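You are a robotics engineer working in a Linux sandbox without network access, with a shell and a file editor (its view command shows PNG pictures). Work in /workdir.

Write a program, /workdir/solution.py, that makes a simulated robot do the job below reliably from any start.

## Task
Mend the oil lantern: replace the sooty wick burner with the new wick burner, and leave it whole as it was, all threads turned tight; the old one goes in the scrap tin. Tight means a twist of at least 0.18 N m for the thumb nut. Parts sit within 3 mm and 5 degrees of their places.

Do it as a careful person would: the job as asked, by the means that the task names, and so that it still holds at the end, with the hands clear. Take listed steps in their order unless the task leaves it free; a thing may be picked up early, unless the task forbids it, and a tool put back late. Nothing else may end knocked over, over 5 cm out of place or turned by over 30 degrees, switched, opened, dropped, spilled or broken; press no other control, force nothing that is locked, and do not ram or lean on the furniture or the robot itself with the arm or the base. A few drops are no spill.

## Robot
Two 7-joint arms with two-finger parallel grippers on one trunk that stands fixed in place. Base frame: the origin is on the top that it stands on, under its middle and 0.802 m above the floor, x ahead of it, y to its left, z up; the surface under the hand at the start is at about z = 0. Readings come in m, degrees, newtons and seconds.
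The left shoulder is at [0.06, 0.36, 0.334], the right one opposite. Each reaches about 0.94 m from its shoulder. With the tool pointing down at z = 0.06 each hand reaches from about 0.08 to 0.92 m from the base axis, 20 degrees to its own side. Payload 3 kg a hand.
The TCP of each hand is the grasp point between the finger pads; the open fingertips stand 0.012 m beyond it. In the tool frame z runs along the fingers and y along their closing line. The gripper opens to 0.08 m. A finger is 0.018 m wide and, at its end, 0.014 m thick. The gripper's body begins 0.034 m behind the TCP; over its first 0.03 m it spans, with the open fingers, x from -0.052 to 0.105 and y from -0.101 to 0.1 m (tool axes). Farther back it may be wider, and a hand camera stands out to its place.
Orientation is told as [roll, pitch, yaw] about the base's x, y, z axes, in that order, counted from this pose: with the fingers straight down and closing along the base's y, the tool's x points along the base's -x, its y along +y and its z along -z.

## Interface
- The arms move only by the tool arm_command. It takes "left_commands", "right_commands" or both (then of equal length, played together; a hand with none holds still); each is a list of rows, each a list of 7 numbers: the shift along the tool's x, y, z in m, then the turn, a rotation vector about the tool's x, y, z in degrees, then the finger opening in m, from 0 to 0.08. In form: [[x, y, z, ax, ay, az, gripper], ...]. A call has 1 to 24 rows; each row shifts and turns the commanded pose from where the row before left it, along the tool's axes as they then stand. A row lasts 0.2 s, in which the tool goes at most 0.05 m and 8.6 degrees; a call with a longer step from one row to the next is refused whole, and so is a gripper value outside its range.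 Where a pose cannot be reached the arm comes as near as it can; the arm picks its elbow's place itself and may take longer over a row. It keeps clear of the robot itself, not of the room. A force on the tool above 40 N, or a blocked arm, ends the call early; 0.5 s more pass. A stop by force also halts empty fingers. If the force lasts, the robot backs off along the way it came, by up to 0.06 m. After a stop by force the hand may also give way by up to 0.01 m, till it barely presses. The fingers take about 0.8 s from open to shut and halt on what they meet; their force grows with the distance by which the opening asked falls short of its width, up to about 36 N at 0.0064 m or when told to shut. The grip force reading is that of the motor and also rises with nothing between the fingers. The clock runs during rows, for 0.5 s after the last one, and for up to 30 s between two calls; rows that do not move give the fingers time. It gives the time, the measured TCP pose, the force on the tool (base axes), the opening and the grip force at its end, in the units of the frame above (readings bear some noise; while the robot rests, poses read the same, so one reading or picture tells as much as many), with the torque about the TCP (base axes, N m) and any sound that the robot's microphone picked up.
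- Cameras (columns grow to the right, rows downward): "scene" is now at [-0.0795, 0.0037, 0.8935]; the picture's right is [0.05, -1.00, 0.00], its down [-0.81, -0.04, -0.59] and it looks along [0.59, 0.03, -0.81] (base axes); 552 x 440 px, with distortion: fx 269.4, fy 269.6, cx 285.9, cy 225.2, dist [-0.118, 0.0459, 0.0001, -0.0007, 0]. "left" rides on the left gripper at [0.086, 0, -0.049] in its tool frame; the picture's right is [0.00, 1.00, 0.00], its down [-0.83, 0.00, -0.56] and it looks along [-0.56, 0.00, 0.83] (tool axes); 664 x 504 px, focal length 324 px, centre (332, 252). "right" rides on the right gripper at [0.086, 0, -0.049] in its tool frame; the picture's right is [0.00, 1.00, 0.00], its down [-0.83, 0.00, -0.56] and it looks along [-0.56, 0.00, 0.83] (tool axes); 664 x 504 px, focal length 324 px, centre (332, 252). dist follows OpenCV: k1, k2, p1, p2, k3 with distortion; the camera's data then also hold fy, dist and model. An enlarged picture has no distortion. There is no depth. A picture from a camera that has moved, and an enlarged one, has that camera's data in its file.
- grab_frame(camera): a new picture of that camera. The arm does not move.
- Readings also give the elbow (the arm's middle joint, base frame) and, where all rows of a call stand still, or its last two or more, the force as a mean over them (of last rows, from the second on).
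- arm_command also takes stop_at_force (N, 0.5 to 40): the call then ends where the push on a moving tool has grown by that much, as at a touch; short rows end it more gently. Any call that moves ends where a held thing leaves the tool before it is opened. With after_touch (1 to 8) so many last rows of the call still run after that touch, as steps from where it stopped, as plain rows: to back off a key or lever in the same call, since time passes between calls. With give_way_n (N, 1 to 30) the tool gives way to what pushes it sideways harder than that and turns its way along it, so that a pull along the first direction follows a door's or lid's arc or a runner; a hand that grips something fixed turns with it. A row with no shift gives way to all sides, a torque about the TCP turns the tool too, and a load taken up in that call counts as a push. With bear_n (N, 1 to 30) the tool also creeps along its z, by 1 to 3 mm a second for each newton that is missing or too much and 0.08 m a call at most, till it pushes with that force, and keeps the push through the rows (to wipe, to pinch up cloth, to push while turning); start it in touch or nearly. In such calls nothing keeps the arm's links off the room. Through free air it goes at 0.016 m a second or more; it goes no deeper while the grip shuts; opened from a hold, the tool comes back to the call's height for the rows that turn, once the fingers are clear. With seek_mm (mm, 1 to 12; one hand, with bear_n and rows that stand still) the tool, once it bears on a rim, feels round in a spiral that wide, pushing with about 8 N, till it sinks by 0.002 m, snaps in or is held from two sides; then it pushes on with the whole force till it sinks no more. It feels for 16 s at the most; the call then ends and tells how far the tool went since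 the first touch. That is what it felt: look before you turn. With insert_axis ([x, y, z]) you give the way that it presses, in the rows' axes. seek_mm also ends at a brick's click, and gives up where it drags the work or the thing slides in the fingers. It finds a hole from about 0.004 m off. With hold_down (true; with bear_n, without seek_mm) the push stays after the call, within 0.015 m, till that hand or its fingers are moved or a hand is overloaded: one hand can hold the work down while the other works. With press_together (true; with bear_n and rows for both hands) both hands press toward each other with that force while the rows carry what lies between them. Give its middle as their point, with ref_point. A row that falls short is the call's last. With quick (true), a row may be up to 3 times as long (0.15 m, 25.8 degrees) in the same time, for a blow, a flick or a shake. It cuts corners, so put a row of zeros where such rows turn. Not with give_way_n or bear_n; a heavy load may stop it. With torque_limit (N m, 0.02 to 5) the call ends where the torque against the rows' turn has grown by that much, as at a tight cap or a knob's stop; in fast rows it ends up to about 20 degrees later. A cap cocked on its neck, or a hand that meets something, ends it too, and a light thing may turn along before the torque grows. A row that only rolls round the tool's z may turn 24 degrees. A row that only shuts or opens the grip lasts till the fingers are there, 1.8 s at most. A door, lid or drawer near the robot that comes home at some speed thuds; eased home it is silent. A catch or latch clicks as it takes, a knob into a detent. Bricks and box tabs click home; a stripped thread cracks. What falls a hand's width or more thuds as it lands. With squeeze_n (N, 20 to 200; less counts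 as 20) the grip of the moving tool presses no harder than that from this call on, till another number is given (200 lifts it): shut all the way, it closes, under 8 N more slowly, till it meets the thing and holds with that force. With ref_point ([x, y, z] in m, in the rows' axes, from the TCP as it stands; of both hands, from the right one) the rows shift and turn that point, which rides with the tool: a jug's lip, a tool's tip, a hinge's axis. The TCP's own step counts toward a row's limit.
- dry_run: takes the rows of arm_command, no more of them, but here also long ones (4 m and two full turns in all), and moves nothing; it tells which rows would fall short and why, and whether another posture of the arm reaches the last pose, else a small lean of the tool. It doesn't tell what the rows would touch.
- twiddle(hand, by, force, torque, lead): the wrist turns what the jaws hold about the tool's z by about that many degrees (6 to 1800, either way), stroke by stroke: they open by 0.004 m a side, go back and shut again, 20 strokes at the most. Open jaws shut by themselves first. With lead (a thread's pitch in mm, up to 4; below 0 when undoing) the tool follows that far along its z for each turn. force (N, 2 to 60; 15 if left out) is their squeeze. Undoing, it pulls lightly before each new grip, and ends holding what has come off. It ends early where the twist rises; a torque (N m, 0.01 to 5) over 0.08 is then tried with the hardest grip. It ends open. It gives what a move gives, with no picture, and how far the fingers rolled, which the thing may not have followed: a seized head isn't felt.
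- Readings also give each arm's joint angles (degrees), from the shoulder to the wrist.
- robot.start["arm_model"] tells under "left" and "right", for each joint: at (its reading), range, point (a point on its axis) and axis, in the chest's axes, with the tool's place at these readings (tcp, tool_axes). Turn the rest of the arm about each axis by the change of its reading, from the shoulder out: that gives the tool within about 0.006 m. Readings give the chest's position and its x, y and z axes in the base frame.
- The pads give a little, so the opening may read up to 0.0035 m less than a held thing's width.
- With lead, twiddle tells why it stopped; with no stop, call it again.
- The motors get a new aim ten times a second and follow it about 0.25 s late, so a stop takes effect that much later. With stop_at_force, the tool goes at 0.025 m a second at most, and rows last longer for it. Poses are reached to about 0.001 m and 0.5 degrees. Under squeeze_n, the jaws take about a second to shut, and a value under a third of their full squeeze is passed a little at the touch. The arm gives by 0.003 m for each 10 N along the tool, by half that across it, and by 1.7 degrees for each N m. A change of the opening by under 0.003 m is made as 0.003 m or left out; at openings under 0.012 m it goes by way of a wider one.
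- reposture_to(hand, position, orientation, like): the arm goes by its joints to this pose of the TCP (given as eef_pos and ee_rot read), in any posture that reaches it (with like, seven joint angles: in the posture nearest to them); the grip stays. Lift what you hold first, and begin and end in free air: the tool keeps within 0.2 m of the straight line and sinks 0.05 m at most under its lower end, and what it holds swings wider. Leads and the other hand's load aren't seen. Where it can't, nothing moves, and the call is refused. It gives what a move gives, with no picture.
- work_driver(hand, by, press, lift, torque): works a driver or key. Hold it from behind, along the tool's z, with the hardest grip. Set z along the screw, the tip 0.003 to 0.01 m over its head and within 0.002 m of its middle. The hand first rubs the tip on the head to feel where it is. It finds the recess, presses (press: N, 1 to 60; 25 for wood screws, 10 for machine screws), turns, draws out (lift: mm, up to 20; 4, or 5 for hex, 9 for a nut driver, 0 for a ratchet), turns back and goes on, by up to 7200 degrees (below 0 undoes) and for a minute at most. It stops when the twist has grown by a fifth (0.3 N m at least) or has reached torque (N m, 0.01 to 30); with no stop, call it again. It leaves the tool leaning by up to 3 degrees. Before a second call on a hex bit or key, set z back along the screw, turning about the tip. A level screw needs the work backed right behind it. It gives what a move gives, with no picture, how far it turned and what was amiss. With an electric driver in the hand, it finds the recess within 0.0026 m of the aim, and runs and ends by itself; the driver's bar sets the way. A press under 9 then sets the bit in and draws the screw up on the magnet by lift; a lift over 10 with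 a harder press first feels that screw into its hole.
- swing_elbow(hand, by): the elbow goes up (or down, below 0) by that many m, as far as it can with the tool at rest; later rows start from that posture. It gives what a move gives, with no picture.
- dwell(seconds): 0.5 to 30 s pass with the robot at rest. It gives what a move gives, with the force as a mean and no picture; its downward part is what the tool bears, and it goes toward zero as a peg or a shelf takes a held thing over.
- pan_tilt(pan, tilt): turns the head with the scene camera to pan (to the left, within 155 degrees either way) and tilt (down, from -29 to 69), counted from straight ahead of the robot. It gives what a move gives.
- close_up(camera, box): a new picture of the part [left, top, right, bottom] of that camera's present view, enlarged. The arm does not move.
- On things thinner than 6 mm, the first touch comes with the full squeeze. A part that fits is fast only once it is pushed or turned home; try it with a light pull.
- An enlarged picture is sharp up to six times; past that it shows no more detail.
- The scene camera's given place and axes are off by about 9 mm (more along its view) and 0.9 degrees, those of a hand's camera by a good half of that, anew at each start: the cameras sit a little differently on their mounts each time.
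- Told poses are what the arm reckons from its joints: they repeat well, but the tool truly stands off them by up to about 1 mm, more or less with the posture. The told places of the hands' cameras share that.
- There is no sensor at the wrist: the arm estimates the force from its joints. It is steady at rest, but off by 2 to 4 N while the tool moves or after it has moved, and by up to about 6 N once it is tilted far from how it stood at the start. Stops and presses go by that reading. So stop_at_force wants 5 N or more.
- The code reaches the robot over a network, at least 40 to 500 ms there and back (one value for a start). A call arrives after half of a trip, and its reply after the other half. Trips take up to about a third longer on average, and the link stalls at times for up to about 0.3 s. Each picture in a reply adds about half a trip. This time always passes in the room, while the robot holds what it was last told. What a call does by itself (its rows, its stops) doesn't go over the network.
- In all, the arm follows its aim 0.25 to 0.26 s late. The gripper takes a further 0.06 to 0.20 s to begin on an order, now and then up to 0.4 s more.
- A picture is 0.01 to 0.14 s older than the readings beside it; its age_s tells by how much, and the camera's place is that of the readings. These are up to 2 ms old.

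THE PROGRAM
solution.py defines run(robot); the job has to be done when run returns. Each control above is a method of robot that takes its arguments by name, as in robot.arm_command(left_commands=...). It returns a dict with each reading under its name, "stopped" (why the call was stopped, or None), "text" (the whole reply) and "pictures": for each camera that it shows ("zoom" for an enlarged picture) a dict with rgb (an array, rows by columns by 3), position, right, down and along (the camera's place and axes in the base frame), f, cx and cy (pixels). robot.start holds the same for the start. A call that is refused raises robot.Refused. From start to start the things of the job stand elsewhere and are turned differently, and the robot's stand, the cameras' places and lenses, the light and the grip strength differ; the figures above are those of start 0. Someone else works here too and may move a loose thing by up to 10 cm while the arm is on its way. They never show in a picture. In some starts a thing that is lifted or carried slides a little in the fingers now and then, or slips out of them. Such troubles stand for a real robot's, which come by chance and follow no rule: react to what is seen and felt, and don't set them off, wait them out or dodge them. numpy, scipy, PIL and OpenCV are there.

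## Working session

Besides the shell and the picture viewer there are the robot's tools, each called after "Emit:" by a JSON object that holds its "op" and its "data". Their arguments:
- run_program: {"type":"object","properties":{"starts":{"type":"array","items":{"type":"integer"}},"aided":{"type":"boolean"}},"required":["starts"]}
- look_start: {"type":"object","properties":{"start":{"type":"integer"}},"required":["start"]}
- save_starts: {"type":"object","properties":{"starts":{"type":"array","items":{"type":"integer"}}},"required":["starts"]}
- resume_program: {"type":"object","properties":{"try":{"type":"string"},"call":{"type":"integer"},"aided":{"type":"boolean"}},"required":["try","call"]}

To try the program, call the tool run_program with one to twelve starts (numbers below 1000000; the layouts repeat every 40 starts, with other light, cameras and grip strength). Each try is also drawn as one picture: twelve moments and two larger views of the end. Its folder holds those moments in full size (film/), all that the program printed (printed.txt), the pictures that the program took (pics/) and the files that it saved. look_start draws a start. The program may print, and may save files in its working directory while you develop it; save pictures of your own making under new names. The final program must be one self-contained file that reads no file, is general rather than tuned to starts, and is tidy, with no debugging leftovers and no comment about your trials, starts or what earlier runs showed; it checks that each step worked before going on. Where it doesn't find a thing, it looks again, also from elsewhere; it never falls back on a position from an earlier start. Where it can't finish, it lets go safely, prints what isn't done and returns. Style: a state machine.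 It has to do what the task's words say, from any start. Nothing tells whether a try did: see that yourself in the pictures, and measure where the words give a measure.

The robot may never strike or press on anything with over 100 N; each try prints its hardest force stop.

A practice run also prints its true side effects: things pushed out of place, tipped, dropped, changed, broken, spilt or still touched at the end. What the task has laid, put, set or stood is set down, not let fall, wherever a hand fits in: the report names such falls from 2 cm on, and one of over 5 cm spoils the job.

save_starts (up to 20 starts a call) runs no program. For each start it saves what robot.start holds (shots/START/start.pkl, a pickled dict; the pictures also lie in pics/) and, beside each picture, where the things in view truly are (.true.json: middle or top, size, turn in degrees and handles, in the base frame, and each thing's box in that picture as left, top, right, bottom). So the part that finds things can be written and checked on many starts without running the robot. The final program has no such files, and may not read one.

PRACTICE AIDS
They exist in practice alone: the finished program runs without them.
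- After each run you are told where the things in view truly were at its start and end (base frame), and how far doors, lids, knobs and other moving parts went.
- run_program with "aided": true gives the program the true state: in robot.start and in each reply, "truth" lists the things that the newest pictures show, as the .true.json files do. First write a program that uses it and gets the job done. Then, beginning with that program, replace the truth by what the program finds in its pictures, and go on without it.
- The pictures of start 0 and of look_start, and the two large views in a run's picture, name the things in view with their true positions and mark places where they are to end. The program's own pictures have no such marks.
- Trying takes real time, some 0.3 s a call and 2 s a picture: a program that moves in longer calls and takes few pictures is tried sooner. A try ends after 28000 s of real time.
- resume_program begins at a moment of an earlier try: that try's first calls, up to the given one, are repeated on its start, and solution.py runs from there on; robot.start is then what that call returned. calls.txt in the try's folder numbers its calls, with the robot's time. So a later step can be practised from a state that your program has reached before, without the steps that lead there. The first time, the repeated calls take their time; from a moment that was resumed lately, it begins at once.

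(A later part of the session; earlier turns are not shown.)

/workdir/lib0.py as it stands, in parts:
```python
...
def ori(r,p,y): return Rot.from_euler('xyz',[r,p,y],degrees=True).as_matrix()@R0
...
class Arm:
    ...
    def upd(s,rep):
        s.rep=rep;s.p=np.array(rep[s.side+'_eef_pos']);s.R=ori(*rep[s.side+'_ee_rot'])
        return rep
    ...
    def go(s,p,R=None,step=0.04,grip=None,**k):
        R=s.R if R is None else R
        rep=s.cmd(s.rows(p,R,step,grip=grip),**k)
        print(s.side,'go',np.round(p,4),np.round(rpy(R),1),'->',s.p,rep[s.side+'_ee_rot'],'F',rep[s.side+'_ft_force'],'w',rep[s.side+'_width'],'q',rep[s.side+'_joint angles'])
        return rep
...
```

View /workdir/v/m1.png

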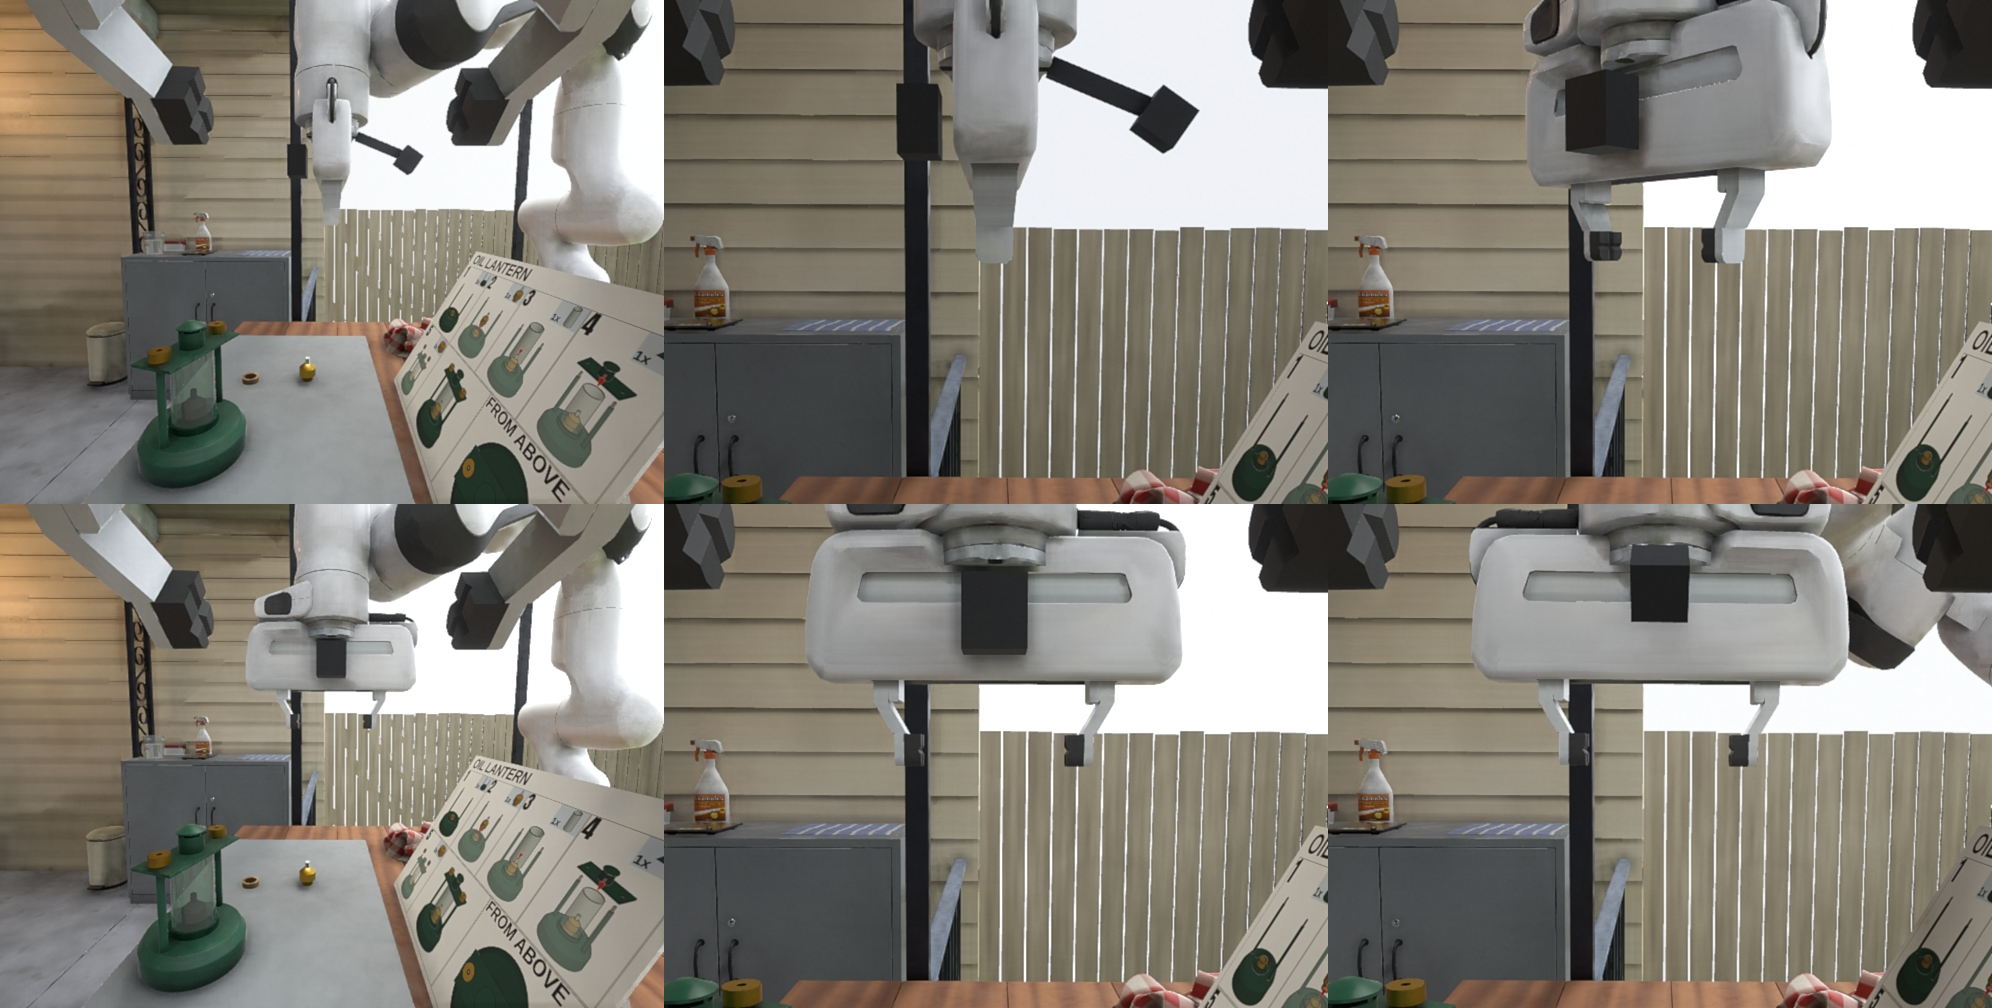

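```bash
cd /workdir; cat >> lib0.py <<'E'
def proj(pic,P):
    d=np.array(P)-pic['position'];z=d@pic['along']
    return pic['cx']+pic['f']*(d@pic['right'])/z,pic['cy']+pic['f']*(d@pic['down'])/z,z
def tr(rep,names=('thumb nut','lantern base')):
    T=rep['truth'];T=T['things'] if isinstance(T,dict) else T
    return [(t['name'],t.get('centre'),t.get('yaw'),t.get('tilt')) for t in T if t['name'] in names]
def extra(rep):
    return ' | '.join(l for l in rep['text'].split('\n') if not l.startswith(('chest','head','left','right_elbow')))
E
cat > e1.py <<'E'
def run(robot):
    A=Arm(robot,'right');L=Arm(robot,'left')
    print(type(robot.start['truth']),str(robot.start['truth'])[:300])
    L.go([0.5,0.35,0.40],ori(0,0,0))
    c=np.array([0.734,-0.133]);th=72;u=np.array([np.cos(np.radians(th)),np.sin(np.radians(th))])
    n=c-0.052*u
    A.go([*n,0.26],ori(0,0,th),grip=0.045)
    A.go([*n,0.20],ori(0,0,th))
    r=robot.grab_frame(camera='right');print(tr(r))
    A.go([*n,0.169],ori(0,0,th),step=0.01,stop_at_force=8)
    r=robot.grab_frame(camera='right');print(tr(r))
    for by in (-90,-180,-360):
        r=A.upd(robot.twiddle(hand='right',by=by,lead=-1.0,force=30));print(extra(r));print(r.keys())
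        r=robot.grab_frame(camera='right');print(tr(r))
E
cat lib0.py e1.py > solution.py
```

```text
(no output)
```

Emit:
{"op": "run_program", "data": {"starts": [2], "aided": true}}

```text
start 2: the program ran to its end; ended at 85 s after 12 calls; force stops 0; side effects: lantern hood is still touched; picture: runs/007_start2/film.png
truly, at the start (base frame, m): lantern base middle [0.734, -0.133, 0.088], turned 72.0 degrees; new wick burner middle [0.595, -0.326, 0.033], turned 41.0 degrees; glass chimney middle [0.734, -0.133, 0.1], turned 72.0 degrees; lantern hood middle [0.734, -0.133, 0.17], turned 72.0 degrees; thumb nut middle [0.718, -0.182, 0.163], turned 72.0 degrees; thumb nut middle [0.75, -0.083, 0.163], turned 72.0 degrees; sooty wick burner middle [0.734, -0.133, 0.073], turned 72.0 degrees; scrap tin top [0.655, 0.21, 0.014], turned 90.0 degrees; lantern leaflet middle [0.334, -0.122, 0.133], turned 88.0 degrees; scrap tin middle [0.655, 0.21, 0.025], turned 90.0 degrees; grey work board middle [0.64, -0.12, 0.01], turned 90.0 degrees
truly, at the end (base frame, m): lantern base middle [0.72, -0.13, 0.088], turned 95.0 degrees; new wick burner middle [0.595, -0.326, 0.033], turned 41.0 degrees; glass chimney middle [0.72, -0.131, 0.1], turned 95.0 degrees; lantern hood middle [0.721, -0.13, 0.171], turned 96.0 degrees; thumb nut middle [0.725, -0.182, 0.165], turned -24.0 degrees; thumb nut middle [0.716, -0.078, 0.163], turned 96.0 degrees; sooty wick burner middle [0.721, -0.13, 0.073], turned 95.0 degrees; scrap tin top [0.655, 0.21, 0.014], turned 90.0 degrees; grey work board middle [0.64, -0.12, 0.01], turned 90.0 degrees; lantern leaflet middle [0.334, -0.122, 0.133], turned 88.0 degrees; scrap tin middle [0.655, 0.21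, 0.025], turned 90.0 degrees
_pos', 'left_ee_rot', 'left_ft_force', 'left_mean force', 'left_wrist_torque', 'left_width', 'left_grip_force', 'left_joint angles', 'left_elbow', 'right_eef_pos', 'right_ee_rot', 'right_ft_force', 'right_mean force', 'right_wrist_torque', 'right_width', 'right_grip_force', 'right_joint angles', 'right_elbow', 'chest position', 'chest axes', 'head pan, tilt', 'fingers rolled', 'strokes', 'truth', 'pictures'])
[('lantern base', [0.72, -0.123, 0.091], 94.0, 3), ('thumb nut', [0.724, -0.172, 0.168], 164.0, 3), ('thumb nut', [0.716, -0.068, 0.163], 94.0, 3)]
time_s: 50.9 | right_eef_pos: [0.7247, -0.1792, 0.1783] | right_ee_rot: [-0.1, -0.6, -170.1] | right_ft_force: [1.3, -2.7, 0.4] | right_mean force: [1.2, -2.18, 0.4] | right_wrist_torque: [0.04, 0.06, 0.06] | right_width: 0.038 | right_grip_force: 0.0 | right_joint angles: [-9.1, 38.1, 29.6, 91.8, -21.3, 56.4, -162.5] | fingers rolled: -180.0 | strokes: 2
dict_keys(['stopped', 'text', 'time_s', 'left_eef_pos', 'left_ee_rot', 'left_ft_force', 'left_mean force', 'left_wrist_torque', 'left_width', 'left_grip_force', 'left_joint angles', 'left_elbow', 'right_eef_pos', 'right_ee_rot', 'right_ft_force', 'right_mean force', 'right_wrist_torque', 'right_width', 'right_grip_force', 'right_joint angles', 'right_elbow', 'chest position', 'chest axes', 'head pan, tilt', 'fingers rolled', 'strokes', 'truth', 'pictures'])
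[('lantern base', [0.72, -0.127, 0.088], 94.0, 0), ('thumb nut', [0.724, -0.179, 0.164], -18.0, 0), ('thumb nut', [0.716, -0.075, 0.163], 94.0, 0)]
time_s: 84.6 | right_eef_pos: [0.7248, -0.1822, 0.1806] | right_ee_rot: [0.4, -0.6, -169.4] | right_ft_force: [0.7, -1.4, 0.0] | right_mean force: [0.63, -1.02, 0.06] | right_wrist_torque: [0.02, -0.01, 0.05] | right_width: 0.0374 | right_grip_force: 0.0 | right_joint angles: [-10.6, 38.4, 31.4, 91.7, -23.1, 57.1, -162.4] | fingers rolled: -360.0 | strokes: 3
dict_keys(['stopped', 'text', 'time_s', 'left_eef_pos', 'left_ee_rot', 'left_ft_force', 'left_mean force', 'left_wrist_torque', 'left_width', 'left_grip_force', 'left_joint angles', 'left_elbow', 'right_eef_pos', 'right_ee_rot', 'right_ft_force', 'right_mean force', 'right_wrist_torque', 'right_width', 'right_grip_force', 'right_joint angles', 'right_elbow', 'chest position', 'chest axes', 'head pan, tilt', 'fingers rolled', 'strokes', 'truth', 'pictures'])
[('lantern base', [0.72, -0.13, 0.088], 95.0, 0), ('thumb nut', [0.725, -0.182, 0.165], -24.0, 0), ('thumb nut', [0.716, -0.078, 0.163], 96.0, 0)]
```

```bash
cd /workdir; head -c 2500 runs/007_start2/printed.txt; cat runs/007_start2/calls.txt
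```

```text
<class 'list'> [{'name': 'lantern base', 'centre': [0.734, -0.133, 0.088], 'size': [0.136, 0.136, 0.156], 'yaw': 72.0, 'tilt': 0, 'foot_top_z': [0.01, 0.166]}, {'name': 'new wick burner', 'centre': [0.595, -0.326, 0.033], 'size': [0.032, 0.032, 0.046], 'yaw': 41.0, 'tilt': 0, 'foot_top_z': [0.01, 0.056]}, {'name':
left go [0.5  0.35 0.4 ] [0. 0. 0.] -> [0.5    0.3501 0.4002] [-0.1, 0.0, 0.0] F [1.3, 0.1, 0.8] w 0.08 q [8.0, -21.3, -5.9, 130.8, -2.2, 70.3, 3.2]
right go [ 0.7179 -0.1825  0.26  ] [ 0.  0. 72.] -> [ 0.7182 -0.183   0.261 ] [0.1, 0.0, 72.0] F [0.4, -0.1, -0.2] w 0.0449 q [9.4, 27.1, 6.7, 91.4, -3.3, 61.8, -55.0]
right go [ 0.7179 -0.1825  0.2   ] [ 0.  0. 72.] -> [ 0.7177 -0.1819  0.1996] [-0.2, -0.1, 72.0] F [2.0, 0.1, 0.5] w 0.0449 q [9.6, 31.0, 6.5, 94.8, -4.2, 54.3, -54.3]
[('lantern base', [0.734, -0.133, 0.088], 72.0, 0), ('thumb nut', [0.718, -0.182, 0.163], 72.0, 0), ('thumb nut', [0.75, -0.083, 0.163], 72.0, 0)]
right go [ 0.7179 -0.1825  0.169 ] [ 0.  0. 72.] -> [ 0.718  -0.1827  0.1689] [-0.1, -0.1, 72.0] F [2.2, 0.2, 0.1] w 0.0449 q [9.6, 33.5, 6.3, 95.6, -4.6, 51.0, -54.2]
[('lantern base', [0.734, -0.133, 0.088], 72.0, 0), ('thumb nut', [0.718, -0.182, 0.163], 72.0, 0), ('thumb nut', [0.75, -0.083, 0.163], 72.0, 0)]
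time_s: 29.8 | right_eef_pos: [0.7241, -0.1837, 0.1777] | right_ee_rot: [-0.8, -0.4, -170.5] | right_ft_force: [2.4, -7.4, 4.1] | right_mean force: [2.46, -5.43, 2.76] | right_wrist_torque: [0.27, 0.26, 0.1] | right_width: 0.0565 | right_grip_force: 0.0 | right_joint angles: [-8.8, 37.3, 28.4, 92.8, -19.5, 55.2, -163.5] | fingers rolled: -90.0 | strokes: 2
dict_keys(['stopped', 'text', 'time_s', 'left_eef_pos', 'left_ee_rot', 'left_ft_force', 'left_mean force', 'left_wrist_torque', 'left_width', 'left_grip_force', 'left_joint angles', 'left_elbow', 'right_eef_pos', 'right_ee_rot', 'right_ft_force', 'right_mean force', 'right_wrist_torque', 'right_width', 'right_grip_force', 'right_joint angles', 'right_elbow', 'chest position', 'chest axes', 'head pan, tilt', 'fingers rolled', 'strokes', 'truth', 'pictures'])
[('lantern base', [0.72, -0.123, 0.091], 94.0, 3), ('thumb nut', [0.724, -0.172, 0.168], 164.0, 3), ('thumb nut', [0.716, -0.068, 0.163], 94.0, 3)]
time_s: 50.9 | right_eef_pos: [0.7247, -0.1792, 0.1783] | right_ee_rot: [-0.1, -0.6, -170.1] | right_ft_force: [1.3, -2.7, 0.4] | right_mean force: [1.2, -2.18, 0.4] | right_wrist_torque: [0.04, 0.06, 0.06] | right_width: 0.038 | right_grip_force: 0.0 | right_joint an1 2.0 s arm_command
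2 5.4 s arm_command
3 6.5 s arm_command
4 6.8 s grab_frame
5 8.9 s arm_command
6 9.2 s grab_frame
7 29.8 s twiddle
8 30.0 s grab_frame
9 50.9 s twiddle
10 51.2 s grab_frame
11 84.6 s twiddle
12 84.9 s grab_frame
```

View /workdir/runs/007_start2/film.png

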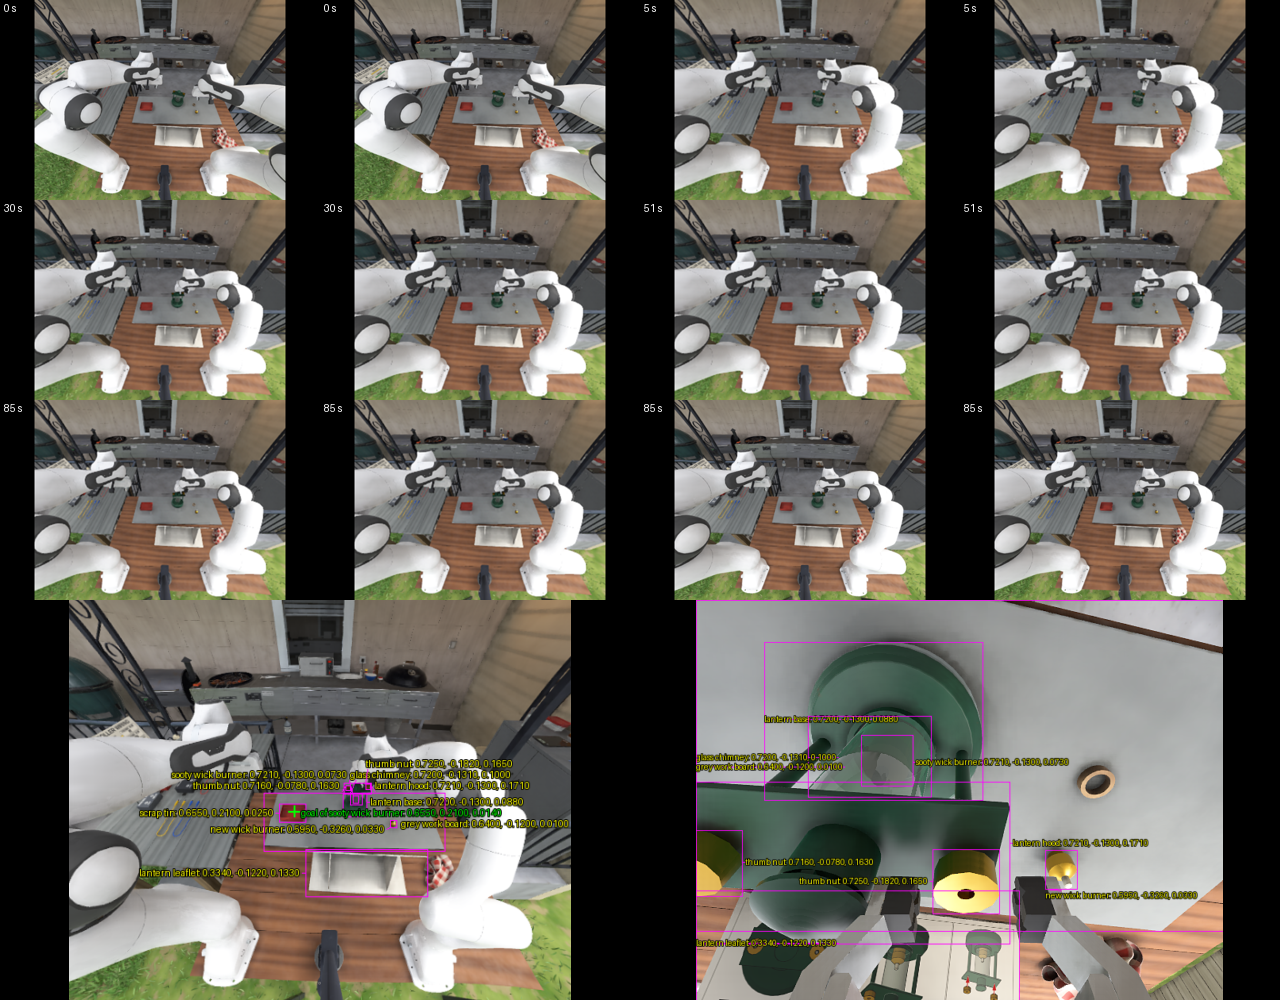

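```bash
cd /workdir; cat > lib0.py <<'E'
import numpy as np, cv2, pickle
from scipy.spatial.transform import Rotation as Rot
np.set_printoptions(precision=4,suppress=True,linewidth=200)
R0=np.diag([-1.,1.,-1.])
LOG=open('log.txt','w')
def log(*a): print(*a,file=LOG,flush=True)
def ori(r,p,y): return Rot.from_euler('xyz',[r,p,y],degrees=True).as_matrix()@R0
def rpy(R): return Rot.from_matrix(R@R0).as_euler('xyz',degrees=True)
class Arm:
    def __init__(s,robot,side):
        s.r=robot;s.side=side;s.rep=robot.start;s.sync();s.grip=robot.start[side+'_width'] if robot.start[side+'_width']<0.08 else 0.08
    def sync(s):
        s.p=np.array(s.rep[s.side+'_eef_pos']);s.R=ori(*s.rep[s.side+'_ee_rot'])
    def rows(s,p,R,step=0.04,ang=8,grip=None):
        g=s.grip if grip is None else grip
        p=np.array(p,float);rv=Rot.from_matrix(s.R.T@R).as_rotvec(degrees=True)
        n=int(max(1,np.ceil(np.linalg.norm(p-s.p)/step),np.ceil(np.linalg.norm(rv)/ang)))
        out=[];Rc=s.R
        for i in range(n):
            out.append(list(Rc.T@(p-s.p)/n)+list(rv/n)+[g]);Rc=Rc@Rot.from_rotvec(rv/n,degrees=True).as_matrix()
        return [[float(x) for x in r] for r in out]
    def cmd(s,rows,tag='cmd',**k):
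        rows=[[float(x) for x in r] for r in rows]
        for i in range(0,len(rows),24):
            s.rep=rep=s.r.arm_command(**{s.side+'_commands':rows[i:i+24]},**k)
            for r in rows[i:i+24]:
                s.p=s.p+s.R@np.array(r[:3]);s.R=s.R@Rot.from_rotvec(r[3:6],degrees=True).as_matrix()
            s.grip=r[6]
            if rep['stopped']: log('STOPPED',rep['stopped']);s.sync();break
        s.show(tag)
        return rep
    def show(s,tag):
        rep=s.rep;g=lambda k:rep[s.side+'_'+k]
        log(f"{rep['time_s']:.0f}",s.side[0],tag,s.p,np.round(rpy(s.R),1),'err',np.round((np.array(g('eef_pos'))-s.p)*1000,1),np.round(Rot.from_matrix(ori(*g('ee_rot'))@s.R.T).as_rotvec(degrees=True),1),'F',g('ft_force'),'T',g('wrist_torque'),'w',g('width'),g('grip_force'),extra(rep))
    def go(s,p,R=None,step=0.04,grip=None,**k):
        R=s.R if R is None else R
        return s.cmd(s.rows(p,R,step,grip=grip),tag='go',**k)
    def hold(s,g,n=1,**k):
        return s.cmd([[0,0,0,0,0,0,g]]*n,tag='grip',**k)
def proj(pic,P):
    d=np.array(P)-pic['position'];z=d@pic['along']
    return pic['cx']+pic['f']*(d@pic['right'])/z,pic['cy']+pic['f']*(d@pic['down'])/z,z
def tr(rep,names=('thumb nut','lantern base')):
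    return [(t['name'][-5:],t.get('centre'),t.get('yaw'),t.get('tilt')) for t in rep['truth'] if t['name'] in names]
def extra(rep):
    return ' | '.join(l for l in rep['text'].split('\n') if not l.startswith(('chest','head','left','right','time')))
E
cat > e1.py <<'E'
def run(robot):
    A=Arm(robot,'right');L=Arm(robot,'left')
    L.go([0.5,0.35,0.40],ori(0,0,0))
    c=np.array([0.734,-0.133]);th=72;u=np.array([np.cos(np.radians(th)),np.sin(np.radians(th))])
    n=c-0.052*u
    A.go([*n,0.26],ori(0,0,th-45),grip=0.045)
    A.hold(0.045,3)
    A.go([*n,0.20],grip=0.036)
    r=robot.grab_frame(camera='right');log(tr(r))
    A.go([*n,0.170],step=0.01)
    A.hold(0.036,3)
    for k in range(16):
        A.hold(0.0)
        r=A.cmd([[0,0,-0.001/16,0,0,-22.5,0]]*4,tag='turn');log(tr(r))
        A.cmd([[0,0,0,0,0,0,0.034]]+[[0,0,0,0,0,22.5,0.034]]*4,tag='back')
        if k%4==0: r=robot.grab_frame(camera='right');log(tr(r))
E
cat lib0.py e1.py > solution.py
```

```text
(no output)
```

Emit:
{"op": "run_program", "data": {"starts": [2], "aided": true}}

```text
start 2: the program ran to its end; ended at 91 s after 59 calls; force stops 0; side effects: none; picture: runs/008_start2/film.png
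truly, at the start (base frame, m): lantern base middle [0.734, -0.133, 0.088], turned 72.0 degrees; new wick burner middle [0.595, -0.326, 0.033], turned 41.0 degrees; glass chimney middle [0.734, -0.133, 0.1], turned 72.0 degrees; lantern hood middle [0.734, -0.133, 0.17], turned 72.0 degrees; thumb nut middle [0.718, -0.182, 0.163], turned 72.0 degrees; thumb nut middle [0.75, -0.083, 0.163], turned 72.0 degrees; sooty wick burner middle [0.734, -0.133, 0.073], turned 72.0 degrees; scrap tin top [0.655, 0.21, 0.014], turned 90.0 degrees; lantern leaflet middle [0.334, -0.122, 0.133], turned 88.0 degrees; scrap tin middle [0.655, 0.21, 0.025], turned 90.0 degrees; grey work board middle [0.64, -0.12, 0.01], turned 90.0 degrees
truly, at the end (base frame, m): lantern base middle [0.734, -0.133, 0.088], turned 72.0 degrees; new wick burner middle [0.595, -0.326, 0.033], turned 41.0 degrees; glass chimney middle [0.734, -0.134, 0.1], turned 72.0 degrees; lantern hood middle [0.734, -0.133, 0.171], turned 72.0 degrees; thumb nut middle [0.718, -0.183, 0.167], turned 71.0 degrees; thumb nut middle [0.75, -0.084, 0.163], turned 72.0 degrees; sooty wick burner middle [0.734, -0.134, 0.073], turned 72.0 degrees; scrap tin top [0.655, 0.21, 0.014], turned 90.0 degrees; grey work board middle [0.64, -0.12, 0.01], turned 90.0 degrees; lantern leaflet middle [0.334, -0.122, 0.133], turned 88.0 degrees; scrap tin middle [0.655, 0.21, 0.025], turned 90.0 degrees
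```

```bash
cd /workdir; ls runs/008_start2; head -24 runs/008_start2/log.txt | cut -c1-220; tail -8 runs/008_start2/log.txt| cut -c1-220
```

```text
calls.txt
film
film.png
log.txt
pics
printed.txt
solution.py
2 l go [0.5  0.35 0.4 ] [0. 0. 0.] err [-0.4  0.8  0.3] [-0.2 -0.1 -0. ] F [0.9, -0.1, 1.0] T [0.05, 0.26, -0.16] w 0.08 0.0 
4 r go [ 0.7179 -0.1825  0.26  ] [ 0.  0. 27.] err [0.6 0.5 0.3] [ 0.1  0.2 -0. ] F [0.4, -0.7, 1.8] T [-0.02, 0.01, 0.01] w 0.0449 0.0 
6 r grip [ 0.7179 -0.1825  0.26  ] [ 0.  0. 27.] err [0.3 0.2 0.1] [ 0.2  0.  -0.1] F [0.2, -0.6, 1.2] T [-0.05, 0.02, 0.01] w 0.0449 0.1 
7 r go [ 0.7179 -0.1825  0.2   ] [ 0.  0. 27.] err [0.3 0.7 0.8] [ 0.2  0.  -0.1] F [1.1, -1.0, 1.0] T [0.01, 0.06, 0.07] w 0.036 0.0 
[(' base', [0.734, -0.133, 0.088], 72.0, 0), ('b nut', [0.718, -0.182, 0.163], 72.0, 0), ('b nut', [0.75, -0.083, 0.163], 72.0, 0)]
9 r go [ 0.7179 -0.1825  0.17  ] [ 0.  0. 27.] err [0.3 0.6 0.2] [ 0.2  0.  -0.1] F [2.3, -0.3, 0.7] T [-0.08, 0.22, 0.05] w 0.036 0.1 
10 r grip [ 0.7179 -0.1825  0.17  ] [ 0.  0. 27.] err [0.3 0.6 0.4] [ 0.2  0.  -0.1] F [2.3, -0.4, 0.7] T [-0.07, 0.22, 0.05] w 0.036 0.0 
12 r grip [ 0.7179 -0.1825  0.17  ] [ 0.  0. 27.] err [-0.1  0.2  0.3] [ 0.2  0.  -0.1] F [0.6, -1.3, 0.7] T [0.01, 0.26, 0.08] w 0.0244 37.2 
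13 r turn [ 0.7179 -0.1825  0.1703] [  0.   0. 117.] err [-0.2  0.3  0.3] [-0.3  0.1 -0. ] F [1.1, 0.7, 0.8] T [-0.13, 0.12, 0.0] w 0.0244 36.9 
[(' base', [0.734, -0.133, 0.088], 72.0, 0), ('b nut', [0.718, -0.182, 0.163], 162.0, 0), ('b nut', [0.75, -0.083, 0.163], 72.0, 0)]
15 r back [ 0.7179 -0.1825  0.1703] [ 0.  0. 27.] err [0.3 0.4 1. ] [ 0.2  0.1 -0. ] F [2.0, -1.8, -0.2] T [0.17, 0.1, 0.01] w 0.0345 0.0 
[(' base', [0.734, -0.133, 0.088], 72.0, 0), ('b nut', [0.718, -0.182, 0.163], 161.0, 0), ('b nut', [0.75, -0.083, 0.163], 72.0, 0)]
17 r grip [ 0.7179 -0.1825  0.1703] [ 0.  0. 27.] err [0.1 0.5 0.7] [0.1 0.  0.2] F [1.3, -0.8, -0.1] T [0.11, 0.08, 0.02] w 0.0244 36.9 
19 r turn [ 0.7179 -0.1825  0.1705] [  0.   0. 117.] err [-0.4  0.8  0.7] [0.  0.  0.2] F [-0.2, -1.2, 1.4] T [0.27, -0.02, -0.02] w 0.0244 36.6 
[(' base', [0.734, -0.133, 0.088], 72.0, 0), ('b nut', [0.718, -0.182, 0.163], -108.0, 0), ('b nut', [0.75, -0.083, 0.163], 72.0, 0)]
21 r back [ 0.7179 -0.1825  0.1705] [ 0.  0. 27.] err [-0.2  0.5  1.1] [ 0.3 -0.1 -0.2] F [0.6, -1.6, 0.6] T [0.04, -0.03, 0.03] w 0.0345 0.1 
22 r grip [ 0.7179 -0.1825  0.1705] [ 0.  0. 27.] err [-0.2  0.5  1. ] [0.2 0.  0.1] F [0.4, -0.8, 0.9] T [0.02, -0.02, 0.03] w 0.0244 36.7 
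24 r turn [ 0.7179 -0.1825  0.1708] [  0.   0. 117.] err [-0.1  0.3  1. ] [-0.1  0.  -0. ] F [1.4, -0.4, 0.2] T [0.11, 0.05, 0.02] w 0.0244 37.3 
[(' base', [0.734, -0.133, 0.088], 72.0, 0), ('b nut', [0.718, -0.182, 0.164], -19.0, 0), ('b nut', [0.75, -0.084, 0.163], 72.0, 0)]
26 r back [ 0.7179 -0.1825  0.1708] [ 0.  0. 27.] err [0.1 0.2 0.5] [ 0.2  0.1 -0.2] F [1.4, -0.2, -0.5] T [0.0, 0.1, 0.07] w 0.0342 0.0 
27 r grip [ 0.7179 -0.1825  0.1708] [ 0.  0. 27.] err [0.1 0.3 0.6] [0.1 0.  0.2] F [1.4, -0.1, -0.3] T [-0.03, 0.08, 0.05] w 0.0244 37.1 
28 r turn [ 0.7179 -0.1825  0.171 ] [  0.   0. 117.] err [-0.1  0.4  0.7] [-0.3 -0.1  0.2] F [1.4, 0.1, 0.6] T [0.03, 0.16, 0.02] w 0.0244 36.6 
[(' base', [0.734, -0.133, 0.088], 72.0, 0), ('b nut', [0.718, -0.182, 0.164], 71.0, 0), ('b nut', [0.75, -0.084, 0.163], 72.0, 0)]
30 r back [ 0.7179 -0.1825  0.171 ] [ 0.  0. 27.] err [0.1 0.4 1.4] [ 0.3 -0.1 -0.6] F [0.9, -0.3, 0.3] T [-0.04, 0.01, 0.05] w 0.0345 0.0 
83 r grip [ 0.7179 -0.1825  0.1735] [ 0.  0. 27.] err [-0.  -0.2  2.9] [ 0.2 -0.1 -0.1] F [1.9, -0.7, -0.4] T [-0.04, 0.11, 0.03] w 0.0241 37.2 
84 r turn [ 0.7179 -0.1825  0.1737] [  0.   0. 117.] err [-0.2 -0.1  2.9] [-0.1  0.2  0. ] F [1.0, 0.8, -1.6] T [-0.19, -0.06, 0.04] w 0.0241 36.9 
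[(' base', [0.734, -0.133, 0.088], 72.0, 0), ('b nut', [0.718, -0.183, 0.167], -20.0, 0), ('b nut', [0.75, -0.084, 0.163], 72.0, 0)]
86 r back [ 0.7179 -0.1825  0.1737] [ 0.  0. 27.] err [ 0.5 -0.5  3. ] [ 0.2  0.1 -0.6] F [1.2, -0.3, 0.2] T [-0.06, 0.1, 0.0] w 0.0342 0.0 
88 r grip [ 0.7179 -0.1825  0.1737] [ 0.  0. 27.] err [ 0.3 -0.1  2.7] [ 0.2  0.1 -0.1] F [0.9, 0.4, 0.3] T [-0.1, 0.03, -0.04] w 0.0244 36.5 
89 r turn [ 0.7179 -0.1825  0.174 ] [  0.   0. 117.] err [-0.3 -0.   2.7] [ 0.1  0.3 -0.1] F [0.2, -1.6, 0.6] T [0.05, 0.05, 0.04] w 0.0244 36.8 
[(' base', [0.734, -0.133, 0.088], 72.0, 0), ('b nut', [0.718, -0.183, 0.167], 71.0, 0), ('b nut', [0.75, -0.084, 0.163], 72.0, 0)]
91 r back [ 0.7179 -0.1825  0.174 ] [ 0.  0. 27.] err [-0.2  0.5  2.7] [ 0.3 -0.1 -0.2] F [0.5, -1.2, 0.9] T [0.05, -0.02, -0.07] w 0.0345 0.0 
```

```bash
cd /workdir; cat > e1.py <<'E'
def run(robot):
    A=Arm(robot,'right')
    p0=A.p.copy()
    for k in range(40):
        A.sync()
        A.go(np.array([p0[0],p0[1],0.174+k*0.00025]),ori(0,0,27))
        A.hold(0.0)
        A.sync()
        r=A.cmd([[0,0,-0.001/16,0,0,-22.5,0]]*4,tag='turn');log(tr(r))
        if k%2==1:
            A.cmd([[0,0,-0.001,0,0,0,0]]*2+[[0,0,0,0,0,0,0]]*2,tag='pull');log(tr(A.rep))
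            A.cmd([[0,0,0.001,0,0,0,0]]*2,tag='unpull')
        A.cmd([[0,0,0,0,0,0,0.034]]+[[0,0,0,0,0,22.5,0.034]]*4,tag='back');log(tr(A.rep))
    A.go(A.p+[0,0,0.06])
    for k in range(4): A.hold(0.034)
    for d in ([0.0005,0,0],[0,0.0005,0],[0,0,0.0005],[0.03,0,0],[0,0.03,0],[0,0,0.03]):
        A.sync()
        A.go(A.p+d)
        A.rep=robot.dwell(seconds=1);A.show('dwell')
        A.hold(0.034)
        A.hold(0.034)
E
cat lib0.py e1.py > solution.py
```

```text
(no output)
```

Emit:
{"op": "resume_program", "data": {"try": "runs/008_start2", "call": 59, "aided": true}}

```text
start 2: the program ran to its end; ended at 427 s after 229 calls; force stops 0; side effects: none; picture: runs/009_start2/film.png
truly, at the start (base frame, m): lantern base middle [0.734, -0.133, 0.088], turned 72.0 degrees; new wick burner middle [0.595, -0.326, 0.033], turned 41.0 degrees; glass chimney middle [0.734, -0.133, 0.1], turned 72.0 degrees; lantern hood middle [0.734, -0.133, 0.17], turned 72.0 degrees; thumb nut middle [0.718, -0.182, 0.163], turned 72.0 degrees; thumb nut middle [0.75, -0.083, 0.163], turned 72.0 degrees; sooty wick burner middle [0.734, -0.133, 0.073], turned 72.0 degrees; scrap tin top [0.655, 0.21, 0.014], turned 90.0 degrees; lantern leaflet middle [0.334, -0.122, 0.133], turned 88.0 degrees; scrap tin middle [0.655, 0.21, 0.025], turned 90.0 degrees; grey work board middle [0.64, -0.12, 0.01], turned 90.0 degrees
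truly, at the end (base frame, m): lantern base middle [0.671, -0.134, 0.088], turned 170.0 degrees; new wick burner middle [0.595, -0.326, 0.033], turned 41.0 degrees; glass chimney middle [0.672, -0.134, 0.1], turned 166.0 degrees; lantern hood middle [0.671, -0.134, 0.171], turned 170.0 degrees; thumb nut middle [0.722, -0.143, 0.169], turned -104.0 degrees; thumb nut middle [0.62, -0.125, 0.163], turned 170.0 degrees; sooty wick burner middle [0.672, -0.134, 0.073], turned 167.0 degrees; scrap tin top [0.655, 0.21, 0.014], turned 90.0 degrees; grey work board middle [0.64, -0.12, 0.01], turned 90.0 degrees; scrap tin middle [0.655, 0.21, 0.025], turned 90.0 degrees
```

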